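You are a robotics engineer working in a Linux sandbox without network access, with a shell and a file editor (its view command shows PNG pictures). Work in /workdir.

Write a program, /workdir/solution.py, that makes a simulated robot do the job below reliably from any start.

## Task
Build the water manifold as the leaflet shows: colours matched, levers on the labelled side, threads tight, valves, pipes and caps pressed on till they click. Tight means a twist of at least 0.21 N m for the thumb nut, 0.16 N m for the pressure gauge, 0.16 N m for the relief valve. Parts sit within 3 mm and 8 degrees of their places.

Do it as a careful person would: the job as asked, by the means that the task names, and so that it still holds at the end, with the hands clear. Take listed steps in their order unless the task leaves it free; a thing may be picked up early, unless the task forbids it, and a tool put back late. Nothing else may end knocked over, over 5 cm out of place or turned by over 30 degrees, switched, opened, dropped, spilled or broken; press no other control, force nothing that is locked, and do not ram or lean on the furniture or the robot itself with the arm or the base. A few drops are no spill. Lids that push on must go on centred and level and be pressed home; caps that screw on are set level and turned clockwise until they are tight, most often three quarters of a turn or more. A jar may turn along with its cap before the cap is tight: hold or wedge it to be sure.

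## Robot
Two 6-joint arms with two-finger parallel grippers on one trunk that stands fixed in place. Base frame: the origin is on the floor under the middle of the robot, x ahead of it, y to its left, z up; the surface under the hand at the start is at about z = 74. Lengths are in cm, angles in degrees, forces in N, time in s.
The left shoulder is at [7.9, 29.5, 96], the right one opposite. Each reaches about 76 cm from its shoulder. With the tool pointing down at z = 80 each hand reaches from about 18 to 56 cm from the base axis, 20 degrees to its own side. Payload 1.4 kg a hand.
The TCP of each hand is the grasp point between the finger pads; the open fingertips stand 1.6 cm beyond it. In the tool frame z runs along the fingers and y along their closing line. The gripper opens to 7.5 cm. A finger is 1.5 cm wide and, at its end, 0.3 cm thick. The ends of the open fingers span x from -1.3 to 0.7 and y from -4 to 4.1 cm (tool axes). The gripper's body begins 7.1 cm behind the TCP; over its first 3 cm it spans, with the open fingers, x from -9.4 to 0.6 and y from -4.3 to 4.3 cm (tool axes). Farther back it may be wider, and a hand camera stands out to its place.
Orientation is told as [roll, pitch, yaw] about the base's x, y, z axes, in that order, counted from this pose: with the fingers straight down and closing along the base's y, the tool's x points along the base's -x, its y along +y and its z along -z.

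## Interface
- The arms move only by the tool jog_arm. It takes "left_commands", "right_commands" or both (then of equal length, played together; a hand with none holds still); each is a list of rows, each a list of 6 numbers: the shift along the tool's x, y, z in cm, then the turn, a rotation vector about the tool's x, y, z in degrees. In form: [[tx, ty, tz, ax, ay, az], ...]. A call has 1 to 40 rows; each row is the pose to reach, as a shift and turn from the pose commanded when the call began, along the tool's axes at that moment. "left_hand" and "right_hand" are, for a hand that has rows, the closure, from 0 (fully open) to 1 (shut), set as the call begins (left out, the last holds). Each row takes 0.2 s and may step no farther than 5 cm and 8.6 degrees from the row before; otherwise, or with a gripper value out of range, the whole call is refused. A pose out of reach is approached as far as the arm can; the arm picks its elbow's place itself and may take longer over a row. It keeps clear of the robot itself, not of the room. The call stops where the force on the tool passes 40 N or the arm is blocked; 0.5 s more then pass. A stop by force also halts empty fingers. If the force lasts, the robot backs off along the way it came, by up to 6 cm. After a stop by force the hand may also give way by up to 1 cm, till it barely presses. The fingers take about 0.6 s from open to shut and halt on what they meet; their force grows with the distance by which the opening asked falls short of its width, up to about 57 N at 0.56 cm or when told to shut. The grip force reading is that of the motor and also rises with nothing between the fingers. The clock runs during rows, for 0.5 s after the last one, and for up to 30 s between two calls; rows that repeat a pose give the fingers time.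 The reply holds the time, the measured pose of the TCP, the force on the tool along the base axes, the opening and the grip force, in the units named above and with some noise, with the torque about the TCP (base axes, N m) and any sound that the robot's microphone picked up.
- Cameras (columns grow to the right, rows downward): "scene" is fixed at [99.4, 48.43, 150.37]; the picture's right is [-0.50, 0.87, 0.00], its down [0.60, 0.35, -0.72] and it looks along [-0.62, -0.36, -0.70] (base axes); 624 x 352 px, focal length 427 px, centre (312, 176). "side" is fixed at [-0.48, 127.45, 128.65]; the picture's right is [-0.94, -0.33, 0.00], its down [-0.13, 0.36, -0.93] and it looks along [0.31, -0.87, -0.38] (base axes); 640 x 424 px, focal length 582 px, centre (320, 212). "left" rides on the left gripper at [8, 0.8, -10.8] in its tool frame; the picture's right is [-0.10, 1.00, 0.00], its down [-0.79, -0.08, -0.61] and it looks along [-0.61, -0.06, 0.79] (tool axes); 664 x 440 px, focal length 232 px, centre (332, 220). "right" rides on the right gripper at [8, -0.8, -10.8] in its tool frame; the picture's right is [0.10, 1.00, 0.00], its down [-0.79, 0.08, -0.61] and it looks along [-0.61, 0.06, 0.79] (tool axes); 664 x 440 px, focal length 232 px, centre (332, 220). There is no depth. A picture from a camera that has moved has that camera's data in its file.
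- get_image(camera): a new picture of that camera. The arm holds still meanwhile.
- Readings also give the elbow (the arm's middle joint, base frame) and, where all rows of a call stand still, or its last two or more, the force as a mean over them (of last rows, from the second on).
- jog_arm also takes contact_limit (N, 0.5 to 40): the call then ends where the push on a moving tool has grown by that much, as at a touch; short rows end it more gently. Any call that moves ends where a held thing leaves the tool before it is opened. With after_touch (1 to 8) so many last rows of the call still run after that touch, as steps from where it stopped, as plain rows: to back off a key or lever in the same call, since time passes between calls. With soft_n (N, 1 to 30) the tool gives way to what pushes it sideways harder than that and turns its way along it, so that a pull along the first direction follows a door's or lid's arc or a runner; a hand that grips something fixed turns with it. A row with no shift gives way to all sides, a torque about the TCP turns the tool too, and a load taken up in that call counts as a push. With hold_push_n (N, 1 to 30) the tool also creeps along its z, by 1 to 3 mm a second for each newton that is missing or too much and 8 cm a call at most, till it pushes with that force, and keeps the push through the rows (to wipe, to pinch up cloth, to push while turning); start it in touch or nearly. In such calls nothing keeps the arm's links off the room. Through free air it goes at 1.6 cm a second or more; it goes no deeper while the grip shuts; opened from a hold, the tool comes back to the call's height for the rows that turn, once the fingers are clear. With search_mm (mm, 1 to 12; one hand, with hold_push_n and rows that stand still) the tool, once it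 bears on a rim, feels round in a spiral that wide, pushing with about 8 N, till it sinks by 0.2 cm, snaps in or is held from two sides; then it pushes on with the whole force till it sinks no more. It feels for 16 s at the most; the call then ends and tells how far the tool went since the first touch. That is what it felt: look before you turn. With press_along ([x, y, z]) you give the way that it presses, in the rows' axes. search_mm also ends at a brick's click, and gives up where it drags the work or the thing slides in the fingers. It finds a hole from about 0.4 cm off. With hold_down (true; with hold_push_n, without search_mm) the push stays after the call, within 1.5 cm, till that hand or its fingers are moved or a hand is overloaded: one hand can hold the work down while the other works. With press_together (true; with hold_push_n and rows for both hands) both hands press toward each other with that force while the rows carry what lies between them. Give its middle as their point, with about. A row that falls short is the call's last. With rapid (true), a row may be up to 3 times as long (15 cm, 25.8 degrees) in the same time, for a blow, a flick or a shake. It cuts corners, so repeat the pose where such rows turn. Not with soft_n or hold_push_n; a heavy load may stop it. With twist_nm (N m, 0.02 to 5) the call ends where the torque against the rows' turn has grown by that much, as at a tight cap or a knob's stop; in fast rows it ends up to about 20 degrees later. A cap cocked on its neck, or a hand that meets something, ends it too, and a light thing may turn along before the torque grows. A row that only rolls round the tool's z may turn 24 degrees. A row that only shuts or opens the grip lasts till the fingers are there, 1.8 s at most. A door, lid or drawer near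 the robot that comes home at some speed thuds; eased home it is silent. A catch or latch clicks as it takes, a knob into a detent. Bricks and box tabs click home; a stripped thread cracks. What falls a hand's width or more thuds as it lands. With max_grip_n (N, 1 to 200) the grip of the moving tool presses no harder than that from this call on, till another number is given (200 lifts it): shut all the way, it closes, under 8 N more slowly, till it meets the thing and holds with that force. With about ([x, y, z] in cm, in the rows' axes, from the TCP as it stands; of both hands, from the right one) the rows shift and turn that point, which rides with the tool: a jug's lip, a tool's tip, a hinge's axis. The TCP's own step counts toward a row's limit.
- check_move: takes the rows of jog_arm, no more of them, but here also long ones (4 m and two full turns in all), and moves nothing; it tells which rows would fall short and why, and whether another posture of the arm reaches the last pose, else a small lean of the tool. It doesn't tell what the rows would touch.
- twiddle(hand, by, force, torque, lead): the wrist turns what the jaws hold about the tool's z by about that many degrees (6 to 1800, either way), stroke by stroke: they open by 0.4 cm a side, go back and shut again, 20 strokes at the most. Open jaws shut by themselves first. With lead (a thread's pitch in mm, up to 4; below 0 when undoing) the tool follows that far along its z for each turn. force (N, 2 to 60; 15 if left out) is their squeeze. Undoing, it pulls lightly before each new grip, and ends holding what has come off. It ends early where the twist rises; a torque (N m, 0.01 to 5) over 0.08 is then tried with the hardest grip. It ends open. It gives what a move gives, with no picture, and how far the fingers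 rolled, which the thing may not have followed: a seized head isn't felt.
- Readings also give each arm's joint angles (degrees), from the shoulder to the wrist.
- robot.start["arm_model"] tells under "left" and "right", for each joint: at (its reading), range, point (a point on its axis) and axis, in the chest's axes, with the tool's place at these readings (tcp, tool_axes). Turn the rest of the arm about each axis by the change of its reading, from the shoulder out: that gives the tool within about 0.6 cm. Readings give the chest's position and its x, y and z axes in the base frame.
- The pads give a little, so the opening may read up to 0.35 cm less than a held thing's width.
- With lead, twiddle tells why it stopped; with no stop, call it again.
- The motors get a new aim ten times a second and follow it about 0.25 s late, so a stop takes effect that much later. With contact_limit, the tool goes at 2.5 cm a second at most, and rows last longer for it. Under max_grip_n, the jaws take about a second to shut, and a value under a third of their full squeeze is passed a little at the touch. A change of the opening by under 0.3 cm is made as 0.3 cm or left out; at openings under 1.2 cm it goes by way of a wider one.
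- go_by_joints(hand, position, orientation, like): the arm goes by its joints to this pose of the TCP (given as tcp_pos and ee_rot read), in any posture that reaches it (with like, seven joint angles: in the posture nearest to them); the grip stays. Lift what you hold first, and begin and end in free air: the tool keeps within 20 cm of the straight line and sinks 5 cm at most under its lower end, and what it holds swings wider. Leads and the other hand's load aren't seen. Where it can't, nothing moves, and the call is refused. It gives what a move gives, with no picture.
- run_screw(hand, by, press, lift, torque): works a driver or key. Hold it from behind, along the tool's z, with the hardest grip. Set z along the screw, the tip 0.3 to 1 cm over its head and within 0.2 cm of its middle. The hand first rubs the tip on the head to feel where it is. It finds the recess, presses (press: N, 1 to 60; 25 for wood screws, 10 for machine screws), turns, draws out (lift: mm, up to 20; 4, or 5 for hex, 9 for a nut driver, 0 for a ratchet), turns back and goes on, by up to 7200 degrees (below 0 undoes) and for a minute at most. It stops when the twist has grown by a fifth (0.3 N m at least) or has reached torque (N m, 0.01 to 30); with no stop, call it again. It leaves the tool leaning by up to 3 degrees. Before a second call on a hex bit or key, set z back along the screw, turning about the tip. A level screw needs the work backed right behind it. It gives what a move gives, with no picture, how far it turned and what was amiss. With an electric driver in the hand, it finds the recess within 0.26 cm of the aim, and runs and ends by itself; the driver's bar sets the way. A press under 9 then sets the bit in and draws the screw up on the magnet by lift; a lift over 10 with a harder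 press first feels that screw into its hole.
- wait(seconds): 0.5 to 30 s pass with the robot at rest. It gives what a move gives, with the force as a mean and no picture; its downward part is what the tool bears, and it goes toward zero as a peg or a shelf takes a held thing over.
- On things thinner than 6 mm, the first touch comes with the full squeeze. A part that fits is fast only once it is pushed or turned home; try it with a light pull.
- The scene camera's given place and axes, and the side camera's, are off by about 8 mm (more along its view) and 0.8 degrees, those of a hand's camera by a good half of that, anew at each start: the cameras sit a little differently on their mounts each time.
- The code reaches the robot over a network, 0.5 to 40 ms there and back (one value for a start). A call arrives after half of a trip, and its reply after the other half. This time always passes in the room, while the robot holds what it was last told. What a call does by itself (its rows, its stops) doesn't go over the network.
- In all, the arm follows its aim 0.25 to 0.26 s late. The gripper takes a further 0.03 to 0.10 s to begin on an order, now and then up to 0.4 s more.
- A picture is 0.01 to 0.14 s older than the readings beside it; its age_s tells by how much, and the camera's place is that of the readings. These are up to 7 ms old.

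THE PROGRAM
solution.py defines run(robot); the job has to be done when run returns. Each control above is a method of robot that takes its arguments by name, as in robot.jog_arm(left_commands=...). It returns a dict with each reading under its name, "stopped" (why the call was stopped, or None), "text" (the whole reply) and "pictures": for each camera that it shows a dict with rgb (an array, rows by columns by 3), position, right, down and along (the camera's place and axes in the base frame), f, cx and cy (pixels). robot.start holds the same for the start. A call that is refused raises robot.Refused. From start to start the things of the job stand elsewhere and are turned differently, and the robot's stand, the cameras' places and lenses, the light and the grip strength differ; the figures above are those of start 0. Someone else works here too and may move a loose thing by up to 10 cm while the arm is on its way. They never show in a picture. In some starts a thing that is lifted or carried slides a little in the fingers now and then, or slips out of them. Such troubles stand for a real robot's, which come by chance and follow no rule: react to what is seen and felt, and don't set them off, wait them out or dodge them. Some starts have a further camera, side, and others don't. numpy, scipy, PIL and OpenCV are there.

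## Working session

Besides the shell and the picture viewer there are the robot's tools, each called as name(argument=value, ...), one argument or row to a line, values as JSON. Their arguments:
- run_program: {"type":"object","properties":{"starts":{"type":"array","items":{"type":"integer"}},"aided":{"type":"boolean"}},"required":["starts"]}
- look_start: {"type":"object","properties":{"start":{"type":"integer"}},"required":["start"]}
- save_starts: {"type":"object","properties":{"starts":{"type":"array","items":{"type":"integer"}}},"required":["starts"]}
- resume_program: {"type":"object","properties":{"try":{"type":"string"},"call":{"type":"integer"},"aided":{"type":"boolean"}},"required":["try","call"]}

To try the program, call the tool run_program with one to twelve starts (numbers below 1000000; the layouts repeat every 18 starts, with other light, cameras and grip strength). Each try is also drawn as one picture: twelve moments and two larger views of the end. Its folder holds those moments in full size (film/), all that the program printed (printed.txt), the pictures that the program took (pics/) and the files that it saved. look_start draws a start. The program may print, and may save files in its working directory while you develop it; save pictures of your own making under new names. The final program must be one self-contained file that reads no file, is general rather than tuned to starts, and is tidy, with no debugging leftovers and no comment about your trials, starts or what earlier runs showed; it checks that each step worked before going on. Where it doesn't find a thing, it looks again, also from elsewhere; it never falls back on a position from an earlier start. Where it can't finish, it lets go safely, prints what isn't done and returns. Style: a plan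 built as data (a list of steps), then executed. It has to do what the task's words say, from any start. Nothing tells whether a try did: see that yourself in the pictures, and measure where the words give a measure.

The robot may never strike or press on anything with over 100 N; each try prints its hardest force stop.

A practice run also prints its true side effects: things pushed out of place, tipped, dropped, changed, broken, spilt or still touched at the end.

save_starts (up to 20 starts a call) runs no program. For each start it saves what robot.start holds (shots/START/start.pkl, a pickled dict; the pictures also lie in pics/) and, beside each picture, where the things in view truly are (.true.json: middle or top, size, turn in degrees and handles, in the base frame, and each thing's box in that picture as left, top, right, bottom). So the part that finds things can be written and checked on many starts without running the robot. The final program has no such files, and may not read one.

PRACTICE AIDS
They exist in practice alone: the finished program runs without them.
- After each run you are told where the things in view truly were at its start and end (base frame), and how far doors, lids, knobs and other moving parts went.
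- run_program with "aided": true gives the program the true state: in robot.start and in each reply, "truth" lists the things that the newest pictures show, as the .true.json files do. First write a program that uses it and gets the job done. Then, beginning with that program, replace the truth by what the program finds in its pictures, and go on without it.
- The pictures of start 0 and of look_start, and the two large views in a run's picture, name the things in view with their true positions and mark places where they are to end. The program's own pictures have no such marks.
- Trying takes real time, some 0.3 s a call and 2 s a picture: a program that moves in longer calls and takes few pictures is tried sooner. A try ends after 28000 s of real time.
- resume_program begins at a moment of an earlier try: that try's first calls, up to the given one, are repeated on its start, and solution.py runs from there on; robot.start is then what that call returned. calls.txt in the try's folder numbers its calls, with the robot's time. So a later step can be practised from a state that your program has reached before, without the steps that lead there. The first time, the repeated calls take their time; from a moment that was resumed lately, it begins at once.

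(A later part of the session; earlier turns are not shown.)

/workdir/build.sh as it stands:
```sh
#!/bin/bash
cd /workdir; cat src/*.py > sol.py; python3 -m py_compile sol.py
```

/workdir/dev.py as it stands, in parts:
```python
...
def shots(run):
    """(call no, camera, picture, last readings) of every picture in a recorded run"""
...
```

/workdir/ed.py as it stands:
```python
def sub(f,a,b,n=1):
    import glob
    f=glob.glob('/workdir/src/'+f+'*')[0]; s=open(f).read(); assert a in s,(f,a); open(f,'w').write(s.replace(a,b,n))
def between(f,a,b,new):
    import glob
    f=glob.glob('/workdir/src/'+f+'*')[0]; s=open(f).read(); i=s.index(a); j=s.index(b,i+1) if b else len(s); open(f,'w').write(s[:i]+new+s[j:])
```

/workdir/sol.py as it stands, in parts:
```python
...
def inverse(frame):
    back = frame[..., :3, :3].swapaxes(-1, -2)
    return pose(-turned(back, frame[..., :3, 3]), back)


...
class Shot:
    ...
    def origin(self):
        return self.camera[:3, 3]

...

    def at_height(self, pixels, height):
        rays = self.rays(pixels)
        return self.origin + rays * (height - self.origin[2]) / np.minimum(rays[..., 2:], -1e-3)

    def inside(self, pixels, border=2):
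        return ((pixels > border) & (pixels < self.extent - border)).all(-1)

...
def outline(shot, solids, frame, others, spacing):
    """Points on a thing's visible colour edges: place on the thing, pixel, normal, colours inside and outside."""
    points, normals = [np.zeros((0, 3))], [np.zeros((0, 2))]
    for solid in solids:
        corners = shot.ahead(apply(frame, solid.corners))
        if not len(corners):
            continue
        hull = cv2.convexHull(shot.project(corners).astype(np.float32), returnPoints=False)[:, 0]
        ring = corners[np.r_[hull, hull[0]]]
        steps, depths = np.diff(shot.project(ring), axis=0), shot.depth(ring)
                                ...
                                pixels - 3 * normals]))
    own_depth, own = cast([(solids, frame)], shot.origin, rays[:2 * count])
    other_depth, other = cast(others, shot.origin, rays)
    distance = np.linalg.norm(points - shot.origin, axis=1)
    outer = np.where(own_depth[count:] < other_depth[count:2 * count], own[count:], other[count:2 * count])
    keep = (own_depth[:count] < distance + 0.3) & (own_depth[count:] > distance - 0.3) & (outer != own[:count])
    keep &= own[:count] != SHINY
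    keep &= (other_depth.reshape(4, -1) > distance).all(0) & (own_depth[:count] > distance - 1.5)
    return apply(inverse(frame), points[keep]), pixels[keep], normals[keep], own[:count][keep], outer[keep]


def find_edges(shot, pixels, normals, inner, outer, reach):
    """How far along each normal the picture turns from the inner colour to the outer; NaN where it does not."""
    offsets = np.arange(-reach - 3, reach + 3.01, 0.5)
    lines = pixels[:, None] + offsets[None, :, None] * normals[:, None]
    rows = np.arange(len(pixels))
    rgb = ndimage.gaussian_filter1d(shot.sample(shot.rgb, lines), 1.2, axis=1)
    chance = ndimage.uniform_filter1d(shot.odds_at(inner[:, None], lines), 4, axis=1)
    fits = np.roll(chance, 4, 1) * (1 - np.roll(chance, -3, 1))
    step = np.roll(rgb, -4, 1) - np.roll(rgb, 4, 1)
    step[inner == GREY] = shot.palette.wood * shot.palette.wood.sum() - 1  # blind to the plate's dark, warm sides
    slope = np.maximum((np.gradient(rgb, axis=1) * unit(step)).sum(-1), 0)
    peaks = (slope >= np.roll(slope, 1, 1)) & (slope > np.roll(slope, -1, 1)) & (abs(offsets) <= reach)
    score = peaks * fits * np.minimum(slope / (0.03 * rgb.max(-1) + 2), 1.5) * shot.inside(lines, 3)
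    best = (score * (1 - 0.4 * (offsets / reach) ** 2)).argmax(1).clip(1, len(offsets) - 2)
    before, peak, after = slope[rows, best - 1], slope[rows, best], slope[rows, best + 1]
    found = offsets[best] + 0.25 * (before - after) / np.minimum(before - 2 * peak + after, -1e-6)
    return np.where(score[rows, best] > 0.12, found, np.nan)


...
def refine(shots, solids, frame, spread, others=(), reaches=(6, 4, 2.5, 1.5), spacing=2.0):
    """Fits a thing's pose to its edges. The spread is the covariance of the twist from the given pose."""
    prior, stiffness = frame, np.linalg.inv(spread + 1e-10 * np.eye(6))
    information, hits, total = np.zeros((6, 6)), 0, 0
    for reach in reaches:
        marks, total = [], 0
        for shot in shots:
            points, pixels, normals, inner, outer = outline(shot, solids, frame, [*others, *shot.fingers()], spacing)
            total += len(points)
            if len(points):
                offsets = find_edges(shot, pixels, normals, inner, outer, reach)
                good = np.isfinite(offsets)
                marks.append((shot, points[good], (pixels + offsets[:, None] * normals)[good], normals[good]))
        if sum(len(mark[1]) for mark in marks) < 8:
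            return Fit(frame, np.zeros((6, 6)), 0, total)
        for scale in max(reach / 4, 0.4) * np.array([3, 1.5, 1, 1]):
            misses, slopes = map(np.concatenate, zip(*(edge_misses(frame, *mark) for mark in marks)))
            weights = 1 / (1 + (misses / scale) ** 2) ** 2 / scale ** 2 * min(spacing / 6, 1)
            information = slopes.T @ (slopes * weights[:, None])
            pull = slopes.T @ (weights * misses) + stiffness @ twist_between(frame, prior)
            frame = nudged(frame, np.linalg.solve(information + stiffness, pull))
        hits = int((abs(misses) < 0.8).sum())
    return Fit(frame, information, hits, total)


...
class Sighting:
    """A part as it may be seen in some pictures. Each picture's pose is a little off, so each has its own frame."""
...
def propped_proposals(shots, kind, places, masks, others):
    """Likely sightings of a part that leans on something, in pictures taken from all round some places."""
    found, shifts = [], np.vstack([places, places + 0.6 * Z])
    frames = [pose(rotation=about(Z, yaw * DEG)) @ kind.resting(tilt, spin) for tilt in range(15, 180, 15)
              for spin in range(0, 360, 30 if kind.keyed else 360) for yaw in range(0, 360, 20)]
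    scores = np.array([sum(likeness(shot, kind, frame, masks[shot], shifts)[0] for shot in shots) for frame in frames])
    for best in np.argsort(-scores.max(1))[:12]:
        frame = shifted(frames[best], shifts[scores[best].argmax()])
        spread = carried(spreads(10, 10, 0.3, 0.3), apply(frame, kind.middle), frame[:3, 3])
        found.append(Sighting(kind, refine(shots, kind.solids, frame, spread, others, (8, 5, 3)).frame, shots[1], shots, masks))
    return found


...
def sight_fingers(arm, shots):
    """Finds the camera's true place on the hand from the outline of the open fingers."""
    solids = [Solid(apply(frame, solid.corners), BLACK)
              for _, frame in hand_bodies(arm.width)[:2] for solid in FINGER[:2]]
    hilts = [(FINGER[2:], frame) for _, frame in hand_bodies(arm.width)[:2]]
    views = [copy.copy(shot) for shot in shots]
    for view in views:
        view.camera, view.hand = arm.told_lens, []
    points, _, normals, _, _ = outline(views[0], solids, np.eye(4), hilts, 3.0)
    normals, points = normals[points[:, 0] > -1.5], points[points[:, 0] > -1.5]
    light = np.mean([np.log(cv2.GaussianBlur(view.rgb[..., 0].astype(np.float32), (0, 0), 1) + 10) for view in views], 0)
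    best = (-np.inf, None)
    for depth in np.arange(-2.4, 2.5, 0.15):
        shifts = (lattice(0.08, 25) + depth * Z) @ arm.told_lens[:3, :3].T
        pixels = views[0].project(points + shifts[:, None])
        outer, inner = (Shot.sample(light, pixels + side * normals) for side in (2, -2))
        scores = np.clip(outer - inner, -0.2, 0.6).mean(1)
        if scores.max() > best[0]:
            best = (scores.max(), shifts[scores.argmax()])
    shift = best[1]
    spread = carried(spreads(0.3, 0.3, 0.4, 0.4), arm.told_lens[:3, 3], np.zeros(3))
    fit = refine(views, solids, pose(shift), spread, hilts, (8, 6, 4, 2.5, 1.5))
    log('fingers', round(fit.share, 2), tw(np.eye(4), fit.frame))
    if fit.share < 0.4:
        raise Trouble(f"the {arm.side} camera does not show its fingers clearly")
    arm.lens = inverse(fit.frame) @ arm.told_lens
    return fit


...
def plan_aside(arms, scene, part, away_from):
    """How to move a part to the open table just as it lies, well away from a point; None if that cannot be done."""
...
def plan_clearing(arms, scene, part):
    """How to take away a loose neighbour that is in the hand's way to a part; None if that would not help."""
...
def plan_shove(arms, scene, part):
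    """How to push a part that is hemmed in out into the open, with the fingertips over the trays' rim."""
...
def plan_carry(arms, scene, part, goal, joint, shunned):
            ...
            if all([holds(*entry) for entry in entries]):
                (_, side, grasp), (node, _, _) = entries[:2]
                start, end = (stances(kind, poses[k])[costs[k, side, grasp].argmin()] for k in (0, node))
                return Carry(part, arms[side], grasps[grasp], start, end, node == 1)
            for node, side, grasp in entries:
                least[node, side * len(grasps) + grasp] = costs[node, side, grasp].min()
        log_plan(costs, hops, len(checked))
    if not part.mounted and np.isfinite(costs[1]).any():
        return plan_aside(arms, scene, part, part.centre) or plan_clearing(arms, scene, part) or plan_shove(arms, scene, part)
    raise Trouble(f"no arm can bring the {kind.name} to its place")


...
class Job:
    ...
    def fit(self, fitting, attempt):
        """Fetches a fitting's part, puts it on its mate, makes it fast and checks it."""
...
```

View /workdir/tmp/b.png

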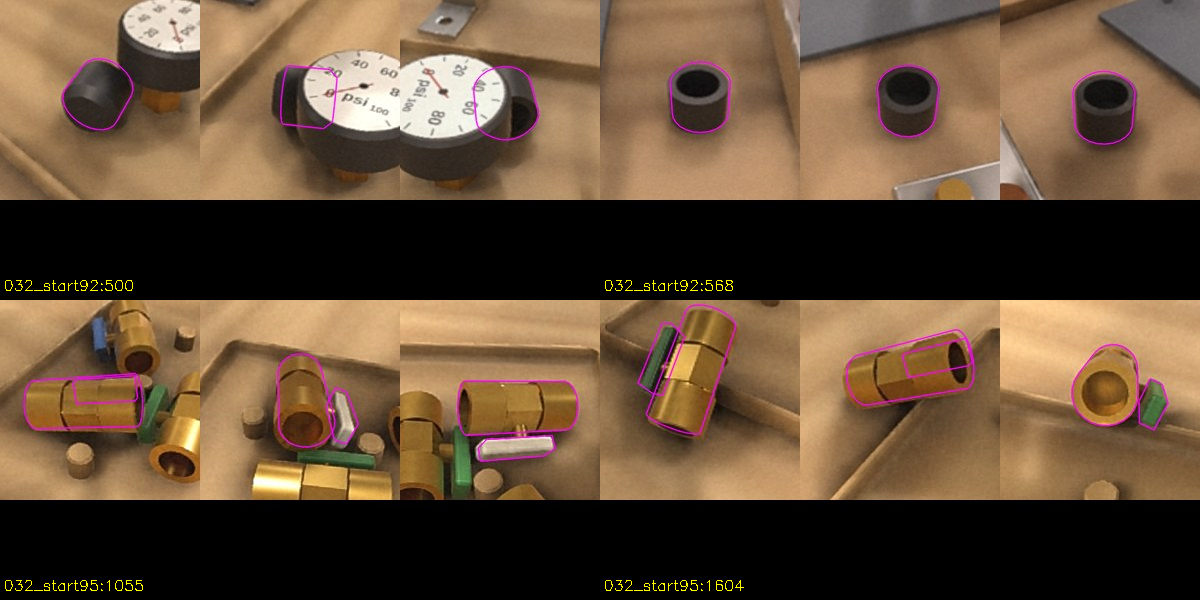

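```bash
cd /workdir; cat tmp/smoke.py; time ./py tmp/smoke.py 77 2>&1 | tail -25 | cut -c1-170
```

```text
import sys; sys.path.insert(0,'/workdir/tmp')
from p4 import *
import dev,rec
lab._LOG[0]=open('/workdir/tmp/smoke.txt','w')
run='runs/031_start'+(sys.argv[1] if len(sys.argv)>1 else '77'); job=first(run); sc=job.scene
PIC=Fake(int(run.split('start')[-1])%18).start['pictures']
class Stub:
    class Refused(Exception): pass
    n=0; t=0
    def __init__(s): s.T={a.side:a.told.copy() for a in job.arms}; s.C=dict(s.T); s.w={'left':7.5,'right':7.5}; s.grip=2; s.floor=None; s.strokes=0; s.m=0
    def reply(s,stopped=None,text=''):
        r={'stopped':stopped,'text':text,'time':s.t}; s.n+=1
        for a in job.arms:
            T=s.T[a.side]; j=a.chain.backward(T)/DEG
            r.update({a.side+'_tcp_pos':T[:3,3],a.side+'_ee_rot':Rotation.from_matrix(T[:3,:3]@TOOL_DOWN.T).as_euler('xyz',degrees=True),a.side+'_joint angles':np.r_[j[:2],0,j[2:]],a.side+'_width':s.w[a.side],a.side+'_moment':[0,0,s.m],a.side+'_ft_force':[0,0,0]})
        return r
    def wait(s,seconds): s.t+=seconds; return s.reply()
    def get_image(s,camera):
        a=[a for a in job.arms if a.side==camera][0]; C=s.T[camera]@a.told_lens
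        return {'pictures':{camera:dict(PIC[camera],position=C[:3,3],right=C[:3,0],down=C[:3,1],along=C[:3,2])}}
    def jog_arm(s,**k):
        side='left' if 'left_commands' in k else 'right'; rows=np.array(k[side+'_commands']); prev=np.eye(4); assert np.isfinite(rows).all() and 0<len(rows)<=40
        for r in rows:
            P=pose(r[:3],turn(r[3:]*DEG)); d=twist_between(prev,P); prev=P
            if size(d[3:])>5 or size(d[:3])>8.6*DEG: print('REFUSE',d); traceback.print_stack(limit=5)
        s.C[side]=s.C[side]@P; s.T[side]=s.C[side].copy(); s.t+=.2*len(rows)+.5; stopped=None; text=''
        if side+'_hand' in k: s.w[side]=max(7.5*(1-k[side+'_hand']),s.grip if k[side+'_hand']==1 else 0)
        a=[a for a in job.arms if a.side==side][0]
        if s.floor is not None and a.held:
            z=(a.tool_at(a.chain.backward(s.T[side]))@a.hold)[2,3]
            if z<s.floor: s.T[side][2,3]+=s.floor-z; text='heard: snap' if s.floor-z>3 else ''
        if k.get('twist_nm',1)<.35 and len(rows)>3:
            s.strokes+=1
            if s.strokes%4==0: stopped='torque'; s.m=.6; s.C[side]=s.T[side].copy()
            else: s.m=.05
        return s.reply(stopped,text)
R=Stub(); lab.ROBOT[0]=None
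for a in job.arms: a.robot=R; a.command=a.told
real={k:getattr(sol,k) for k in 'track second_thought sight_held sight_mount inspect lever_turn read_labels take_hold let_go'.split()}
def both(name,fake):
    def f(*a,**k):
        keep=[(p,p.kind,p.frame) for p in sc.parts]; holds=[(x,x.hold) for x in job.arms]
        try: r=real[name](*a,**k)
        except Trouble: r=None
        for p,kk,fr in keep: p.kind,p.frame=kk,fr
        for x,h in holds: x.hold=h
        return fake(r,*a)
    setattr(sol,name,f)
both('track',lambda *a:True); both('second_thought',lambda *a:False); both('sight_held',lambda *a:None); both('inspect',lambda *a:np.zeros(6)); TURNS=itertools.cycle([9*DEG,0,0]); both('lever_turn',lambda *a:next(TURNS)); both('read_labels',lambda *a:list(LABELLED))
def fm(r,*a): r.frame=sc.plate; r.hits=r.total=200; return r
both('sight_mount',fm)
def th(arm,part,grasp): R.grip=grasp.width; real['take_hold'](arm,part,grasp)
sol.take_hold=th
def lg(arm): real['let_go'](arm); R.floor=None
sol.let_go=lg
D0=Descent.__init__
def D1(s,arm,seat,rise): D0(s,arm,seat,rise); R.floor=seat[2,3]
Descent.__init__=D1
job.fast=set(); job.shunned={}
for p in sc.parts:
    if p.kind in VALVES.values() and p.frame[2,2]<.5 and p.frame[2,0]<0:
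        r=p.kind.rests[1 if p.frame[2,1]>0 else 2]; Q=about(Z,math.atan2(p.frame[1,2],p.frame[0,2])-math.atan2(r[1,2],r[0,2]))@r[:3,:3]
        p.frame=pose(p.centre-Q@p.kind.middle,Q)
for step in PLAN:
    job.do(step); print(step[0].name,R.n,round(R.t))
job.finish(); print(len(job.done))
out=[]
for f in VALVE_STEP:
    try: out.append(carry_text(plan_carry(job.arms,sc,job.parts[f.name],sc.plate@job.place_for(f),f.joint,[])))
    except Trouble as t: out.append('-')
print(sc.plate[:2,3],out)
spacer at the inlet end 64 75
bar 93 104
thumb nut at the inlet end 173 221
pressure gauge 212 298
relief valve 294 428
valve 1 617 825
lever check at valve 1: the blue lever valve had to be turned by 9 degrees
lever check at valve 3: the white lever valve had to be turned by 9 degrees
lever check at valve 1 689 905
pipe 1 916 1168
cap 1 1053 1316
last lever check at valve 1: the blue lever valve had to be turned by 9 degrees
last lever check at valve 3: the white lever valve had to be turned by 9 degrees
last lever check at valve 1 1129 1450
27
[35.55 10.9 ] ['r w2.34 50>50', 'r w2.34 -55>-55', 'r w2.34 -55>-55', 'l w2.34 -55>-55']
real	2m3.569s
user	2m3.496s
sys	0m0.245s
```

```bash
cd /workdir; cat > mk.py <<'E'
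"""src/*.py -> final.py without the debug lines; reports leftovers"""
import re,glob,ast,collections,builtins
text=''.join(open(f).read() for f in sorted(glob.glob('/workdir/src/*.py')))
lines=[l for l in text.split('\n') if not re.match(r'^\s*(for .*: )?(log|debug)\w*\(',l)]
text='\n'.join(lines).rstrip()+'\n'
text=re.sub(r'\n+(# -{20,})',r'\n\n\n\1',text)
open('/workdir/final.py','w').write(text)
tree=ast.parse(text); words=collections.Counter(re.findall(r'[A-Za-z_]\w*',text))
loads={n.id for n in ast.walk(tree) if isinstance(n,ast.Name) and isinstance(n.ctx,ast.Load)}
attrs={n.attr for n in ast.walk(tree) if isinstance(n,ast.Attribute) and isinstance(n.ctx,ast.Load)}
stores=set()
for n in ast.walk(tree):
    if isinstance(n,(ast.FunctionDef,ast.ClassDef)):
        stores.add(n.name)
        if n.name not in loads|attrs and not n.name.startswith('__') and n.name!='run': print('unused def',n.name)
    if isinstance(n,ast.Name) and isinstance(n.ctx,ast.Store):
        stores.add(n.id)
        if n.id not in loads|attrs and n.id!='_': print('unused name',n.id,n.lineno)
    if isinstance(n,ast.Attribute) and isinstance(n.ctx,ast.Store) and n.attr not in attrs: print('unused attr',n.attr,n.lineno)
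    if isinstance(n,ast.arg): stores.add(n.arg)
    if isinstance(n,ast.ExceptHandler) and n.name: stores.add(n.name)
    if isinstance(n,ast.alias):
        nm=n.asname or n.name; stores.add(nm)
        if nm not in loads: print('unused import',nm)
    if isinstance(n,ast.FunctionDef):
        L={m.id for m in ast.walk(n) if isinstance(m,ast.Name) and isinstance(m.ctx,ast.Load)}
        for m in ast.walk(n):
            if isinstance(m,ast.Name) and isinstance(m.ctx,ast.Store) and m.id not in L and m.id!='_': print('unused local',n.name,m.id)
        for a in n.args.args:
            if a.arg not in L and a.arg!='self': print('unused arg',n.name,a.arg)
print('undefined',loads-stores-set(dir(builtins)))
print(len(text.split('\n')),'lines; long:',[(k+1,len(l)) for k,l in enumerate(text.split('\n')) if len(l)>125])
E
./py mk.py; head -40 final.py; cat src/40_arm.py
```

```text
unused arg find_edges outer
unused def at_height
unused arg strain arm
unused arg strain point
unused arg fasten arm
unused arg fasten fresh
unused arg strain arm
unused arg strain point
undefined set()
2778 lines; long: [(775, 128), (1947, 126)]
"""Builds the water manifold with both arms.

Lengths are in cm, angles in radians unless a name says otherwise, poses are 4 x 4 matrices.
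Each arm is calibrated against the mounting plate with its own hand camera; parts are found
and measured by fitting simple solid models to the pictures. The job itself is the list PLAN.
"""
import copy
import functools
import itertools
import math
import re
from dataclasses import dataclass

import cv2
import numpy as np
from scipy import ndimage
from scipy.optimize import linear_sum_assignment
from scipy.spatial import ConvexHull
from scipy.spatial.transform import Rotation

X, Y, Z = np.eye(3)
DEG = math.pi / 180
TABLE = 74.0
TOOL_DOWN = np.diag([-1.0, 1.0, -1.0])
CROSS = np.cross(np.eye(3)[:, None], np.eye(3)).swapaxes(1, 2)


class Trouble(Exception):
    """A step did not work out."""


# ---------------------------------------------------------------- geometry

def unit(v):
    return v / (np.linalg.norm(v, axis=-1, keepdims=True) + 1e-12)


def size(v):
    return float(np.linalg.norm(v))

# ---------------------------------------------------------------- arm geometry and calibration

class Chain:
    """Forward and inverse kinematics of one arm as its motors tell them."""

    JOINTS = [0, 1, 3, 4, 5, 6]
    STIFFNESS = np.array([80, 80, 80, 10, 10, 10])
    MASSES = np.array([[0, 0, 0, 0, 0, 0, 0], [0, 0.7, 0.7, 0, 0, 0, 0], [0, 0, 0.5, 0.5, 0, 0, 0],
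                       [0, 0, 0, 0, 0.45, 0, 0], [0, 0, 0, 0, 0, 0.4, 0], [0, 0, 0, 0, 0, 0.35, 0.35]])
    SHARES = np.cumsum(MASSES[::-1], 0)[::-1]

    def __init__(self, model, chest):
        def of(key):
            return np.array(model[key], float)[self.JOINTS]
        self.rest, self.limits = of("at") * DEG, of("range") * DEG
        self.points, self.axes = of("point") + chest, unit(of("axis"))
        self.tool = pose(np.array(model["tcp"]) + chest, turn(rotvec_of(np.array(model["tool_axes"]).T)))
        self.wrist = self.points[4] + self.axes[4] * (self.axes[4] @ (self.points[5] - self.points[4]))
        self.wrist_in_tool = apply(inverse(self.tool), self.wrist)

    def forward(self, joints):
        """The tool's pose, and each joint's axis and a point on it."""
        motions = swing(about(self.axes, joints - self.rest), self.points)
        for k in range(1, 6):
            motions[..., k, :, :] = motions[..., k - 1, :, :] @ motions[..., k, :, :]
        return motions[..., 5, :, :] @ self.tool, turned(motions, self.axes), apply(motions, self.points)

    def weight_torques(self, tool, axes, points):
        moments = self.SHARES @ np.concatenate([points, tool[..., None, :3, 3]], -2)
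        levers = moments - self.SHARES.sum(1)[:, None] * points
        return 0.0981 * (axes[..., 1] * levers[..., 0] - axes[..., 0] * levers[..., 1])

    def levers(self, joints, point):
        """Each joint's torque, in N m, for each newton with which the hand pushes down at a point."""
        _, axes, points = self.forward(joints)
        return -np.cross(axes, point - points)[..., 2] / 100

    def most_push(self, joints, point):
        """The push at a point beyond which the wrist gives way so far that the arm counts as blocked."""
        return 11 * DEG / abs(self.levers(joints, point) / self.STIFFNESS)[..., 3:].max(-1)

    def backward(self, tool):
        """Joint angles for a pose, elbow up; NaN where the arm is too short."""
        axes, points = self.axes, self.points
        pitch = axes[1]
        base = angle_about(axes[0], self.wrist - points[0], apply(tool, self.wrist_in_tool) - points[0])
        flat = swing(about(axes[0], -base), points[0]) @ tool
        change = flat[..., :3, :3] @ self.tool[:3, :3].T
        roll_axis = change @ axes[5]
        side_axis = np.cross(pitch, roll_axis) * np.sign(np.cross(pitch, axes[5]) @ axes[4])
        bend = angle_about(pitch, axes[4], side_axis)
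        bent = about(pitch, bend)
        span = apply(flat, self.wrist_in_tool) + bent @ (points[3] - self.wrist) - points[1]
        upper, lower = points[2] - points[1], points[3] - points[2]
        cosine = (dot(span, span) - upper @ upper - lower @ lower) / (2 * size(upper) * size(lower))
        elbow = np.arccos(np.where(abs(cosine) < 1, cosine, np.nan)) - angle_about(pitch, upper, lower)
        shoulder = angle_about(pitch, upper + about(pitch, elbow) @ lower, span)
        side = angle_about(bent @ axes[4], bent @ axes[5], roll_axis)
        roll = angle_about(roll_axis, bent @ axes[4], change @ axes[4])
        return wrap(self.rest + np.stack([base, shoulder, elbow, bend - shoulder - elbow, side, roll], -1))

    def margin(self, joints):
        """How far the joints stay from their limits, with 3 degrees for each cm of reach that is left."""
        upper, lower = self.points[2] - self.points[1], self.points[3] - self.points[2]
        span = upper + about(self.axes[1], joints[..., 2] - self.rest[2]) @ lower
        spare = (size(upper) + size(lower) - np.linalg.norm(span, axis=-1)) * 3 * DEG
        limits = np.minimum(joints - self.limits[:, 0], self.limits[:, 1] - joints).min(-1)
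        return np.nan_to_num(np.minimum(limits, spare), nan=-1.0)


class Calibration:
    """Where the hand camera truly is, given what the motors tell.

    The unknowns are the pose of the arm's foot, the joints' zero errors, their sag under weight and the
    camera's pose on the last link. They are fitted to the views of the mounting plate.
    """

    PRIOR = np.r_[0, -0.9 * DEG, 0, 0, 0, 0, np.zeros(4), np.array([0.05, 0.08, 0.45, 1.0]) * DEG, np.zeros(6)]
    SPREAD = np.r_[np.array([0.3, 0.4, 8.0]) * DEG, 6.0, 6.0, 0.5, np.array([0.9, 0.9, 2.5, 2.5]) * DEG,
                   np.array([0.04, 0.08, 0.2, 0.4]) * DEG, np.array([0.6, 0.6, 4.0]) * DEG, 0.6, 0.6, 0.6]
    JITTER = np.array([0.09, 0.03, 0.03, 0.04, 0.04, 0.04]) * DEG
    PLAY = 0.11 * DEG

    def __init__(self, chain):
        self.chain, self.values, self.views = chain, self.PRIOR.copy(), []
        self.covariance = np.diag(self.SPREAD ** 2)

    @property
    def foot(self):
        """The rigid motion from the told pose of the arm's foot to the true one."""
        return pose(self.values[3:6]) @ swing(turn(self.values[:3]), self.chain.points[0])

    @property
    def give(self):
        """How far each joint bends for a N m without its motor telling."""
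        return np.r_[0, self.values[10:14], 0]

    def arm_error(self, joints, slack=0.0):
        """The rigid motion from the told pose of the last link to the true one."""
        values = self.values
        told, axes, points = self.chain.forward(joints)
        bent = joints + np.r_[slack, values[6:10], 0] + self.give * self.chain.weight_torques(told, axes, points)
        return self.foot @ self.chain.forward(bent)[0] @ inverse(told)

    def mount_error(self, told_lens):
        """The camera's true pose in the told axes of the tool."""
        return nudged(told_lens, self.values[14:])

    def camera(self, joints, slack, told_tool, told_lens):
        return self.arm_error(joints, slack) @ told_tool @ self.mount_error(told_lens)

    def sensitivity(self, joints, camera):
        """The camera's twist for each unknown, and the covariance that the joints' play adds."""
        tool, axes, points = self.chain.forward(joints)
        at, none = camera[:3, 3], np.zeros((3, 3))
        by_joint = np.c_[axes, np.cross(axes, at - points)]
        weights = self.chain.weight_torques(tool, axes, points)[1:5, None]
        rows = np.vstack([np.c_[np.eye(3), np.cross(np.eye(3), at - points[0])], np.c_[none, np.eye(3)],
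                          by_joint[1:5], by_joint[1:5] * weights,
                          np.c_[tool[:3, :3].T, none], np.c_[none, tool[:3, :3].T]])
        play = by_joint.T @ np.diag(self.JITTER ** 2) @ by_joint
        return rows.T, play + np.diag([0.03 * DEG] * 3 + [0.02] * 3) ** 2

    def uncertainty(self, joints, camera):
        slopes, play = self.sensitivity(joints, camera)
        return slopes @ self.covariance @ slopes.T + play

    @property
    def agreeing(self):
        """How many of the views the calibration explains."""
        misses = [(twist_between(self.camera(*view), seen), weight) for view, seen, _, weight in self.views]
        return sum(miss @ weight @ miss < 60 for miss, weight in misses)

    def learn(self, told, camera, information):
        """Adds a measured camera pose and fits the unknowns anew."""
        slopes, play = self.sensitivity(told[0], camera)
        weight = np.linalg.inv(np.linalg.inv(information + 1e-3 * np.eye(6)) + play)
        self.views.append((told, camera, slopes, weight))
        for _ in range(3):
            normal = np.diag(self.SPREAD ** -2.0)
            pull = normal @ (self.PRIOR - self.values)
            for view, seen, slopes, weight in self.views:
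                miss = twist_between(self.camera(*view), seen)
                trust = 1.0 if seen is camera and _ == 0 else 1 / (1 + miss @ weight @ miss / 40)
                normal = normal + trust * slopes.T @ weight @ slopes
                pull = pull + trust * slopes.T @ weight @ miss
            self.covariance = np.linalg.inv(normal)
            self.values = self.values + self.covariance @ pull
```

```bash
cd /workdir; ./py - <<'E'
from ed import *
sub('30','''    def at_height(self, pixels, height):
        rays = self.rays(pixels)
        return self.origin + rays * (height - self.origin[2]) / np.minimum(rays[..., 2:], -1e-3)

''','')
sub('30','place on the thing, pixel, normal, colours inside and outside.','place on the thing, pixel, normal and the colour inside.')
sub('30','normals[keep], own[:count][keep], outer[keep]','normals[keep], own[:count][keep]')
sub('30','def find_edges(shot, pixels, normals, inner, outer, reach):\n    """How far along each normal the picture turns from the inner colour to the outer; NaN where it does not."""','def find_edges(shot, pixels, normals, inner, reach):\n    """How far along each normal the inner colour ends; NaN where it does not."""')
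sub('30','points, pixels, normals, inner, outer = outline','points, pixels, normals, inner = outline')
sub('30','find_edges(shot, pixels, normals, inner, outer, reach)','find_edges(shot, pixels, normals, inner, reach)')
sub('60','points, _, normals, _, _ = outline','points, _, normals, _ = outline')
sub('60','''    arm.lens = inverse(fit.frame) @ arm.told_lens
    return fit
''','''    arm.lens = inverse(fit.frame) @ arm.told_lens
''')
sub('35','''        found.append(Sighting(kind, refine(shots, kind.solids, frame, spread, others, (8, 5, 3)).frame, shots[1], shots, masks))
''','''        fit = refine(shots, kind.solids, frame, spread, others, (8, 5, 3))
        found.append(Sighting(kind, fit.frame, shots[1], shots, masks))
''')
sub('70','''        return plan_aside(arms, scene, part, part.centre) or plan_clearing(arms, scene, part) or plan_shove(arms, scene, part)
''','''        return (plan_aside(arms, scene, part, part.centre) or plan_clearing(arms, scene, part)
                or plan_shove(arms, scene, part))
''')
E
grep -n "outline(\|find_edges(" src/*.py; ./build.sh; ./py mk.py; rm -rf tmp/src_033; cp -r src tmp/src_033; printf '110 drop\n112 drop\n' > drops.txt; cat solution.py; ./py tmp/r3.py 2>&1 | tail -3 | cut -c1-150
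```

```text
src/30_vision.py:114:def outline(shot, solids, frame, others, spacing):
src/30_vision.py:148:def find_edges(shot, pixels, normals, inner, reach):
src/30_vision.py:186:            points, pixels, normals, inner = outline(shot, solids, frame, [*others, *shot.fingers()], spacing)
src/30_vision.py:189:                offsets = find_edges(shot, pixels, normals, inner, reach)
src/60_world.py:59:    points, _, normals, _ = outline(views[0], solids, np.eye(4), hilts, 3.0)
unused arg strain arm
unused arg strain point
unused arg fasten arm
unused arg fasten fresh
unused arg strain arm
unused arg strain point
undefined set()
2775 lines; long: []
import sys; sys.path.insert(0,"/workdir")
import lab
def run(robot):
    lab.main(robot)
    for run in sorted(glob.glob('/workdir/runs/'+sys.argv[1]+'_start*')):
                                                 ~~~~~~~~^^^
IndexError: list index out of range
```

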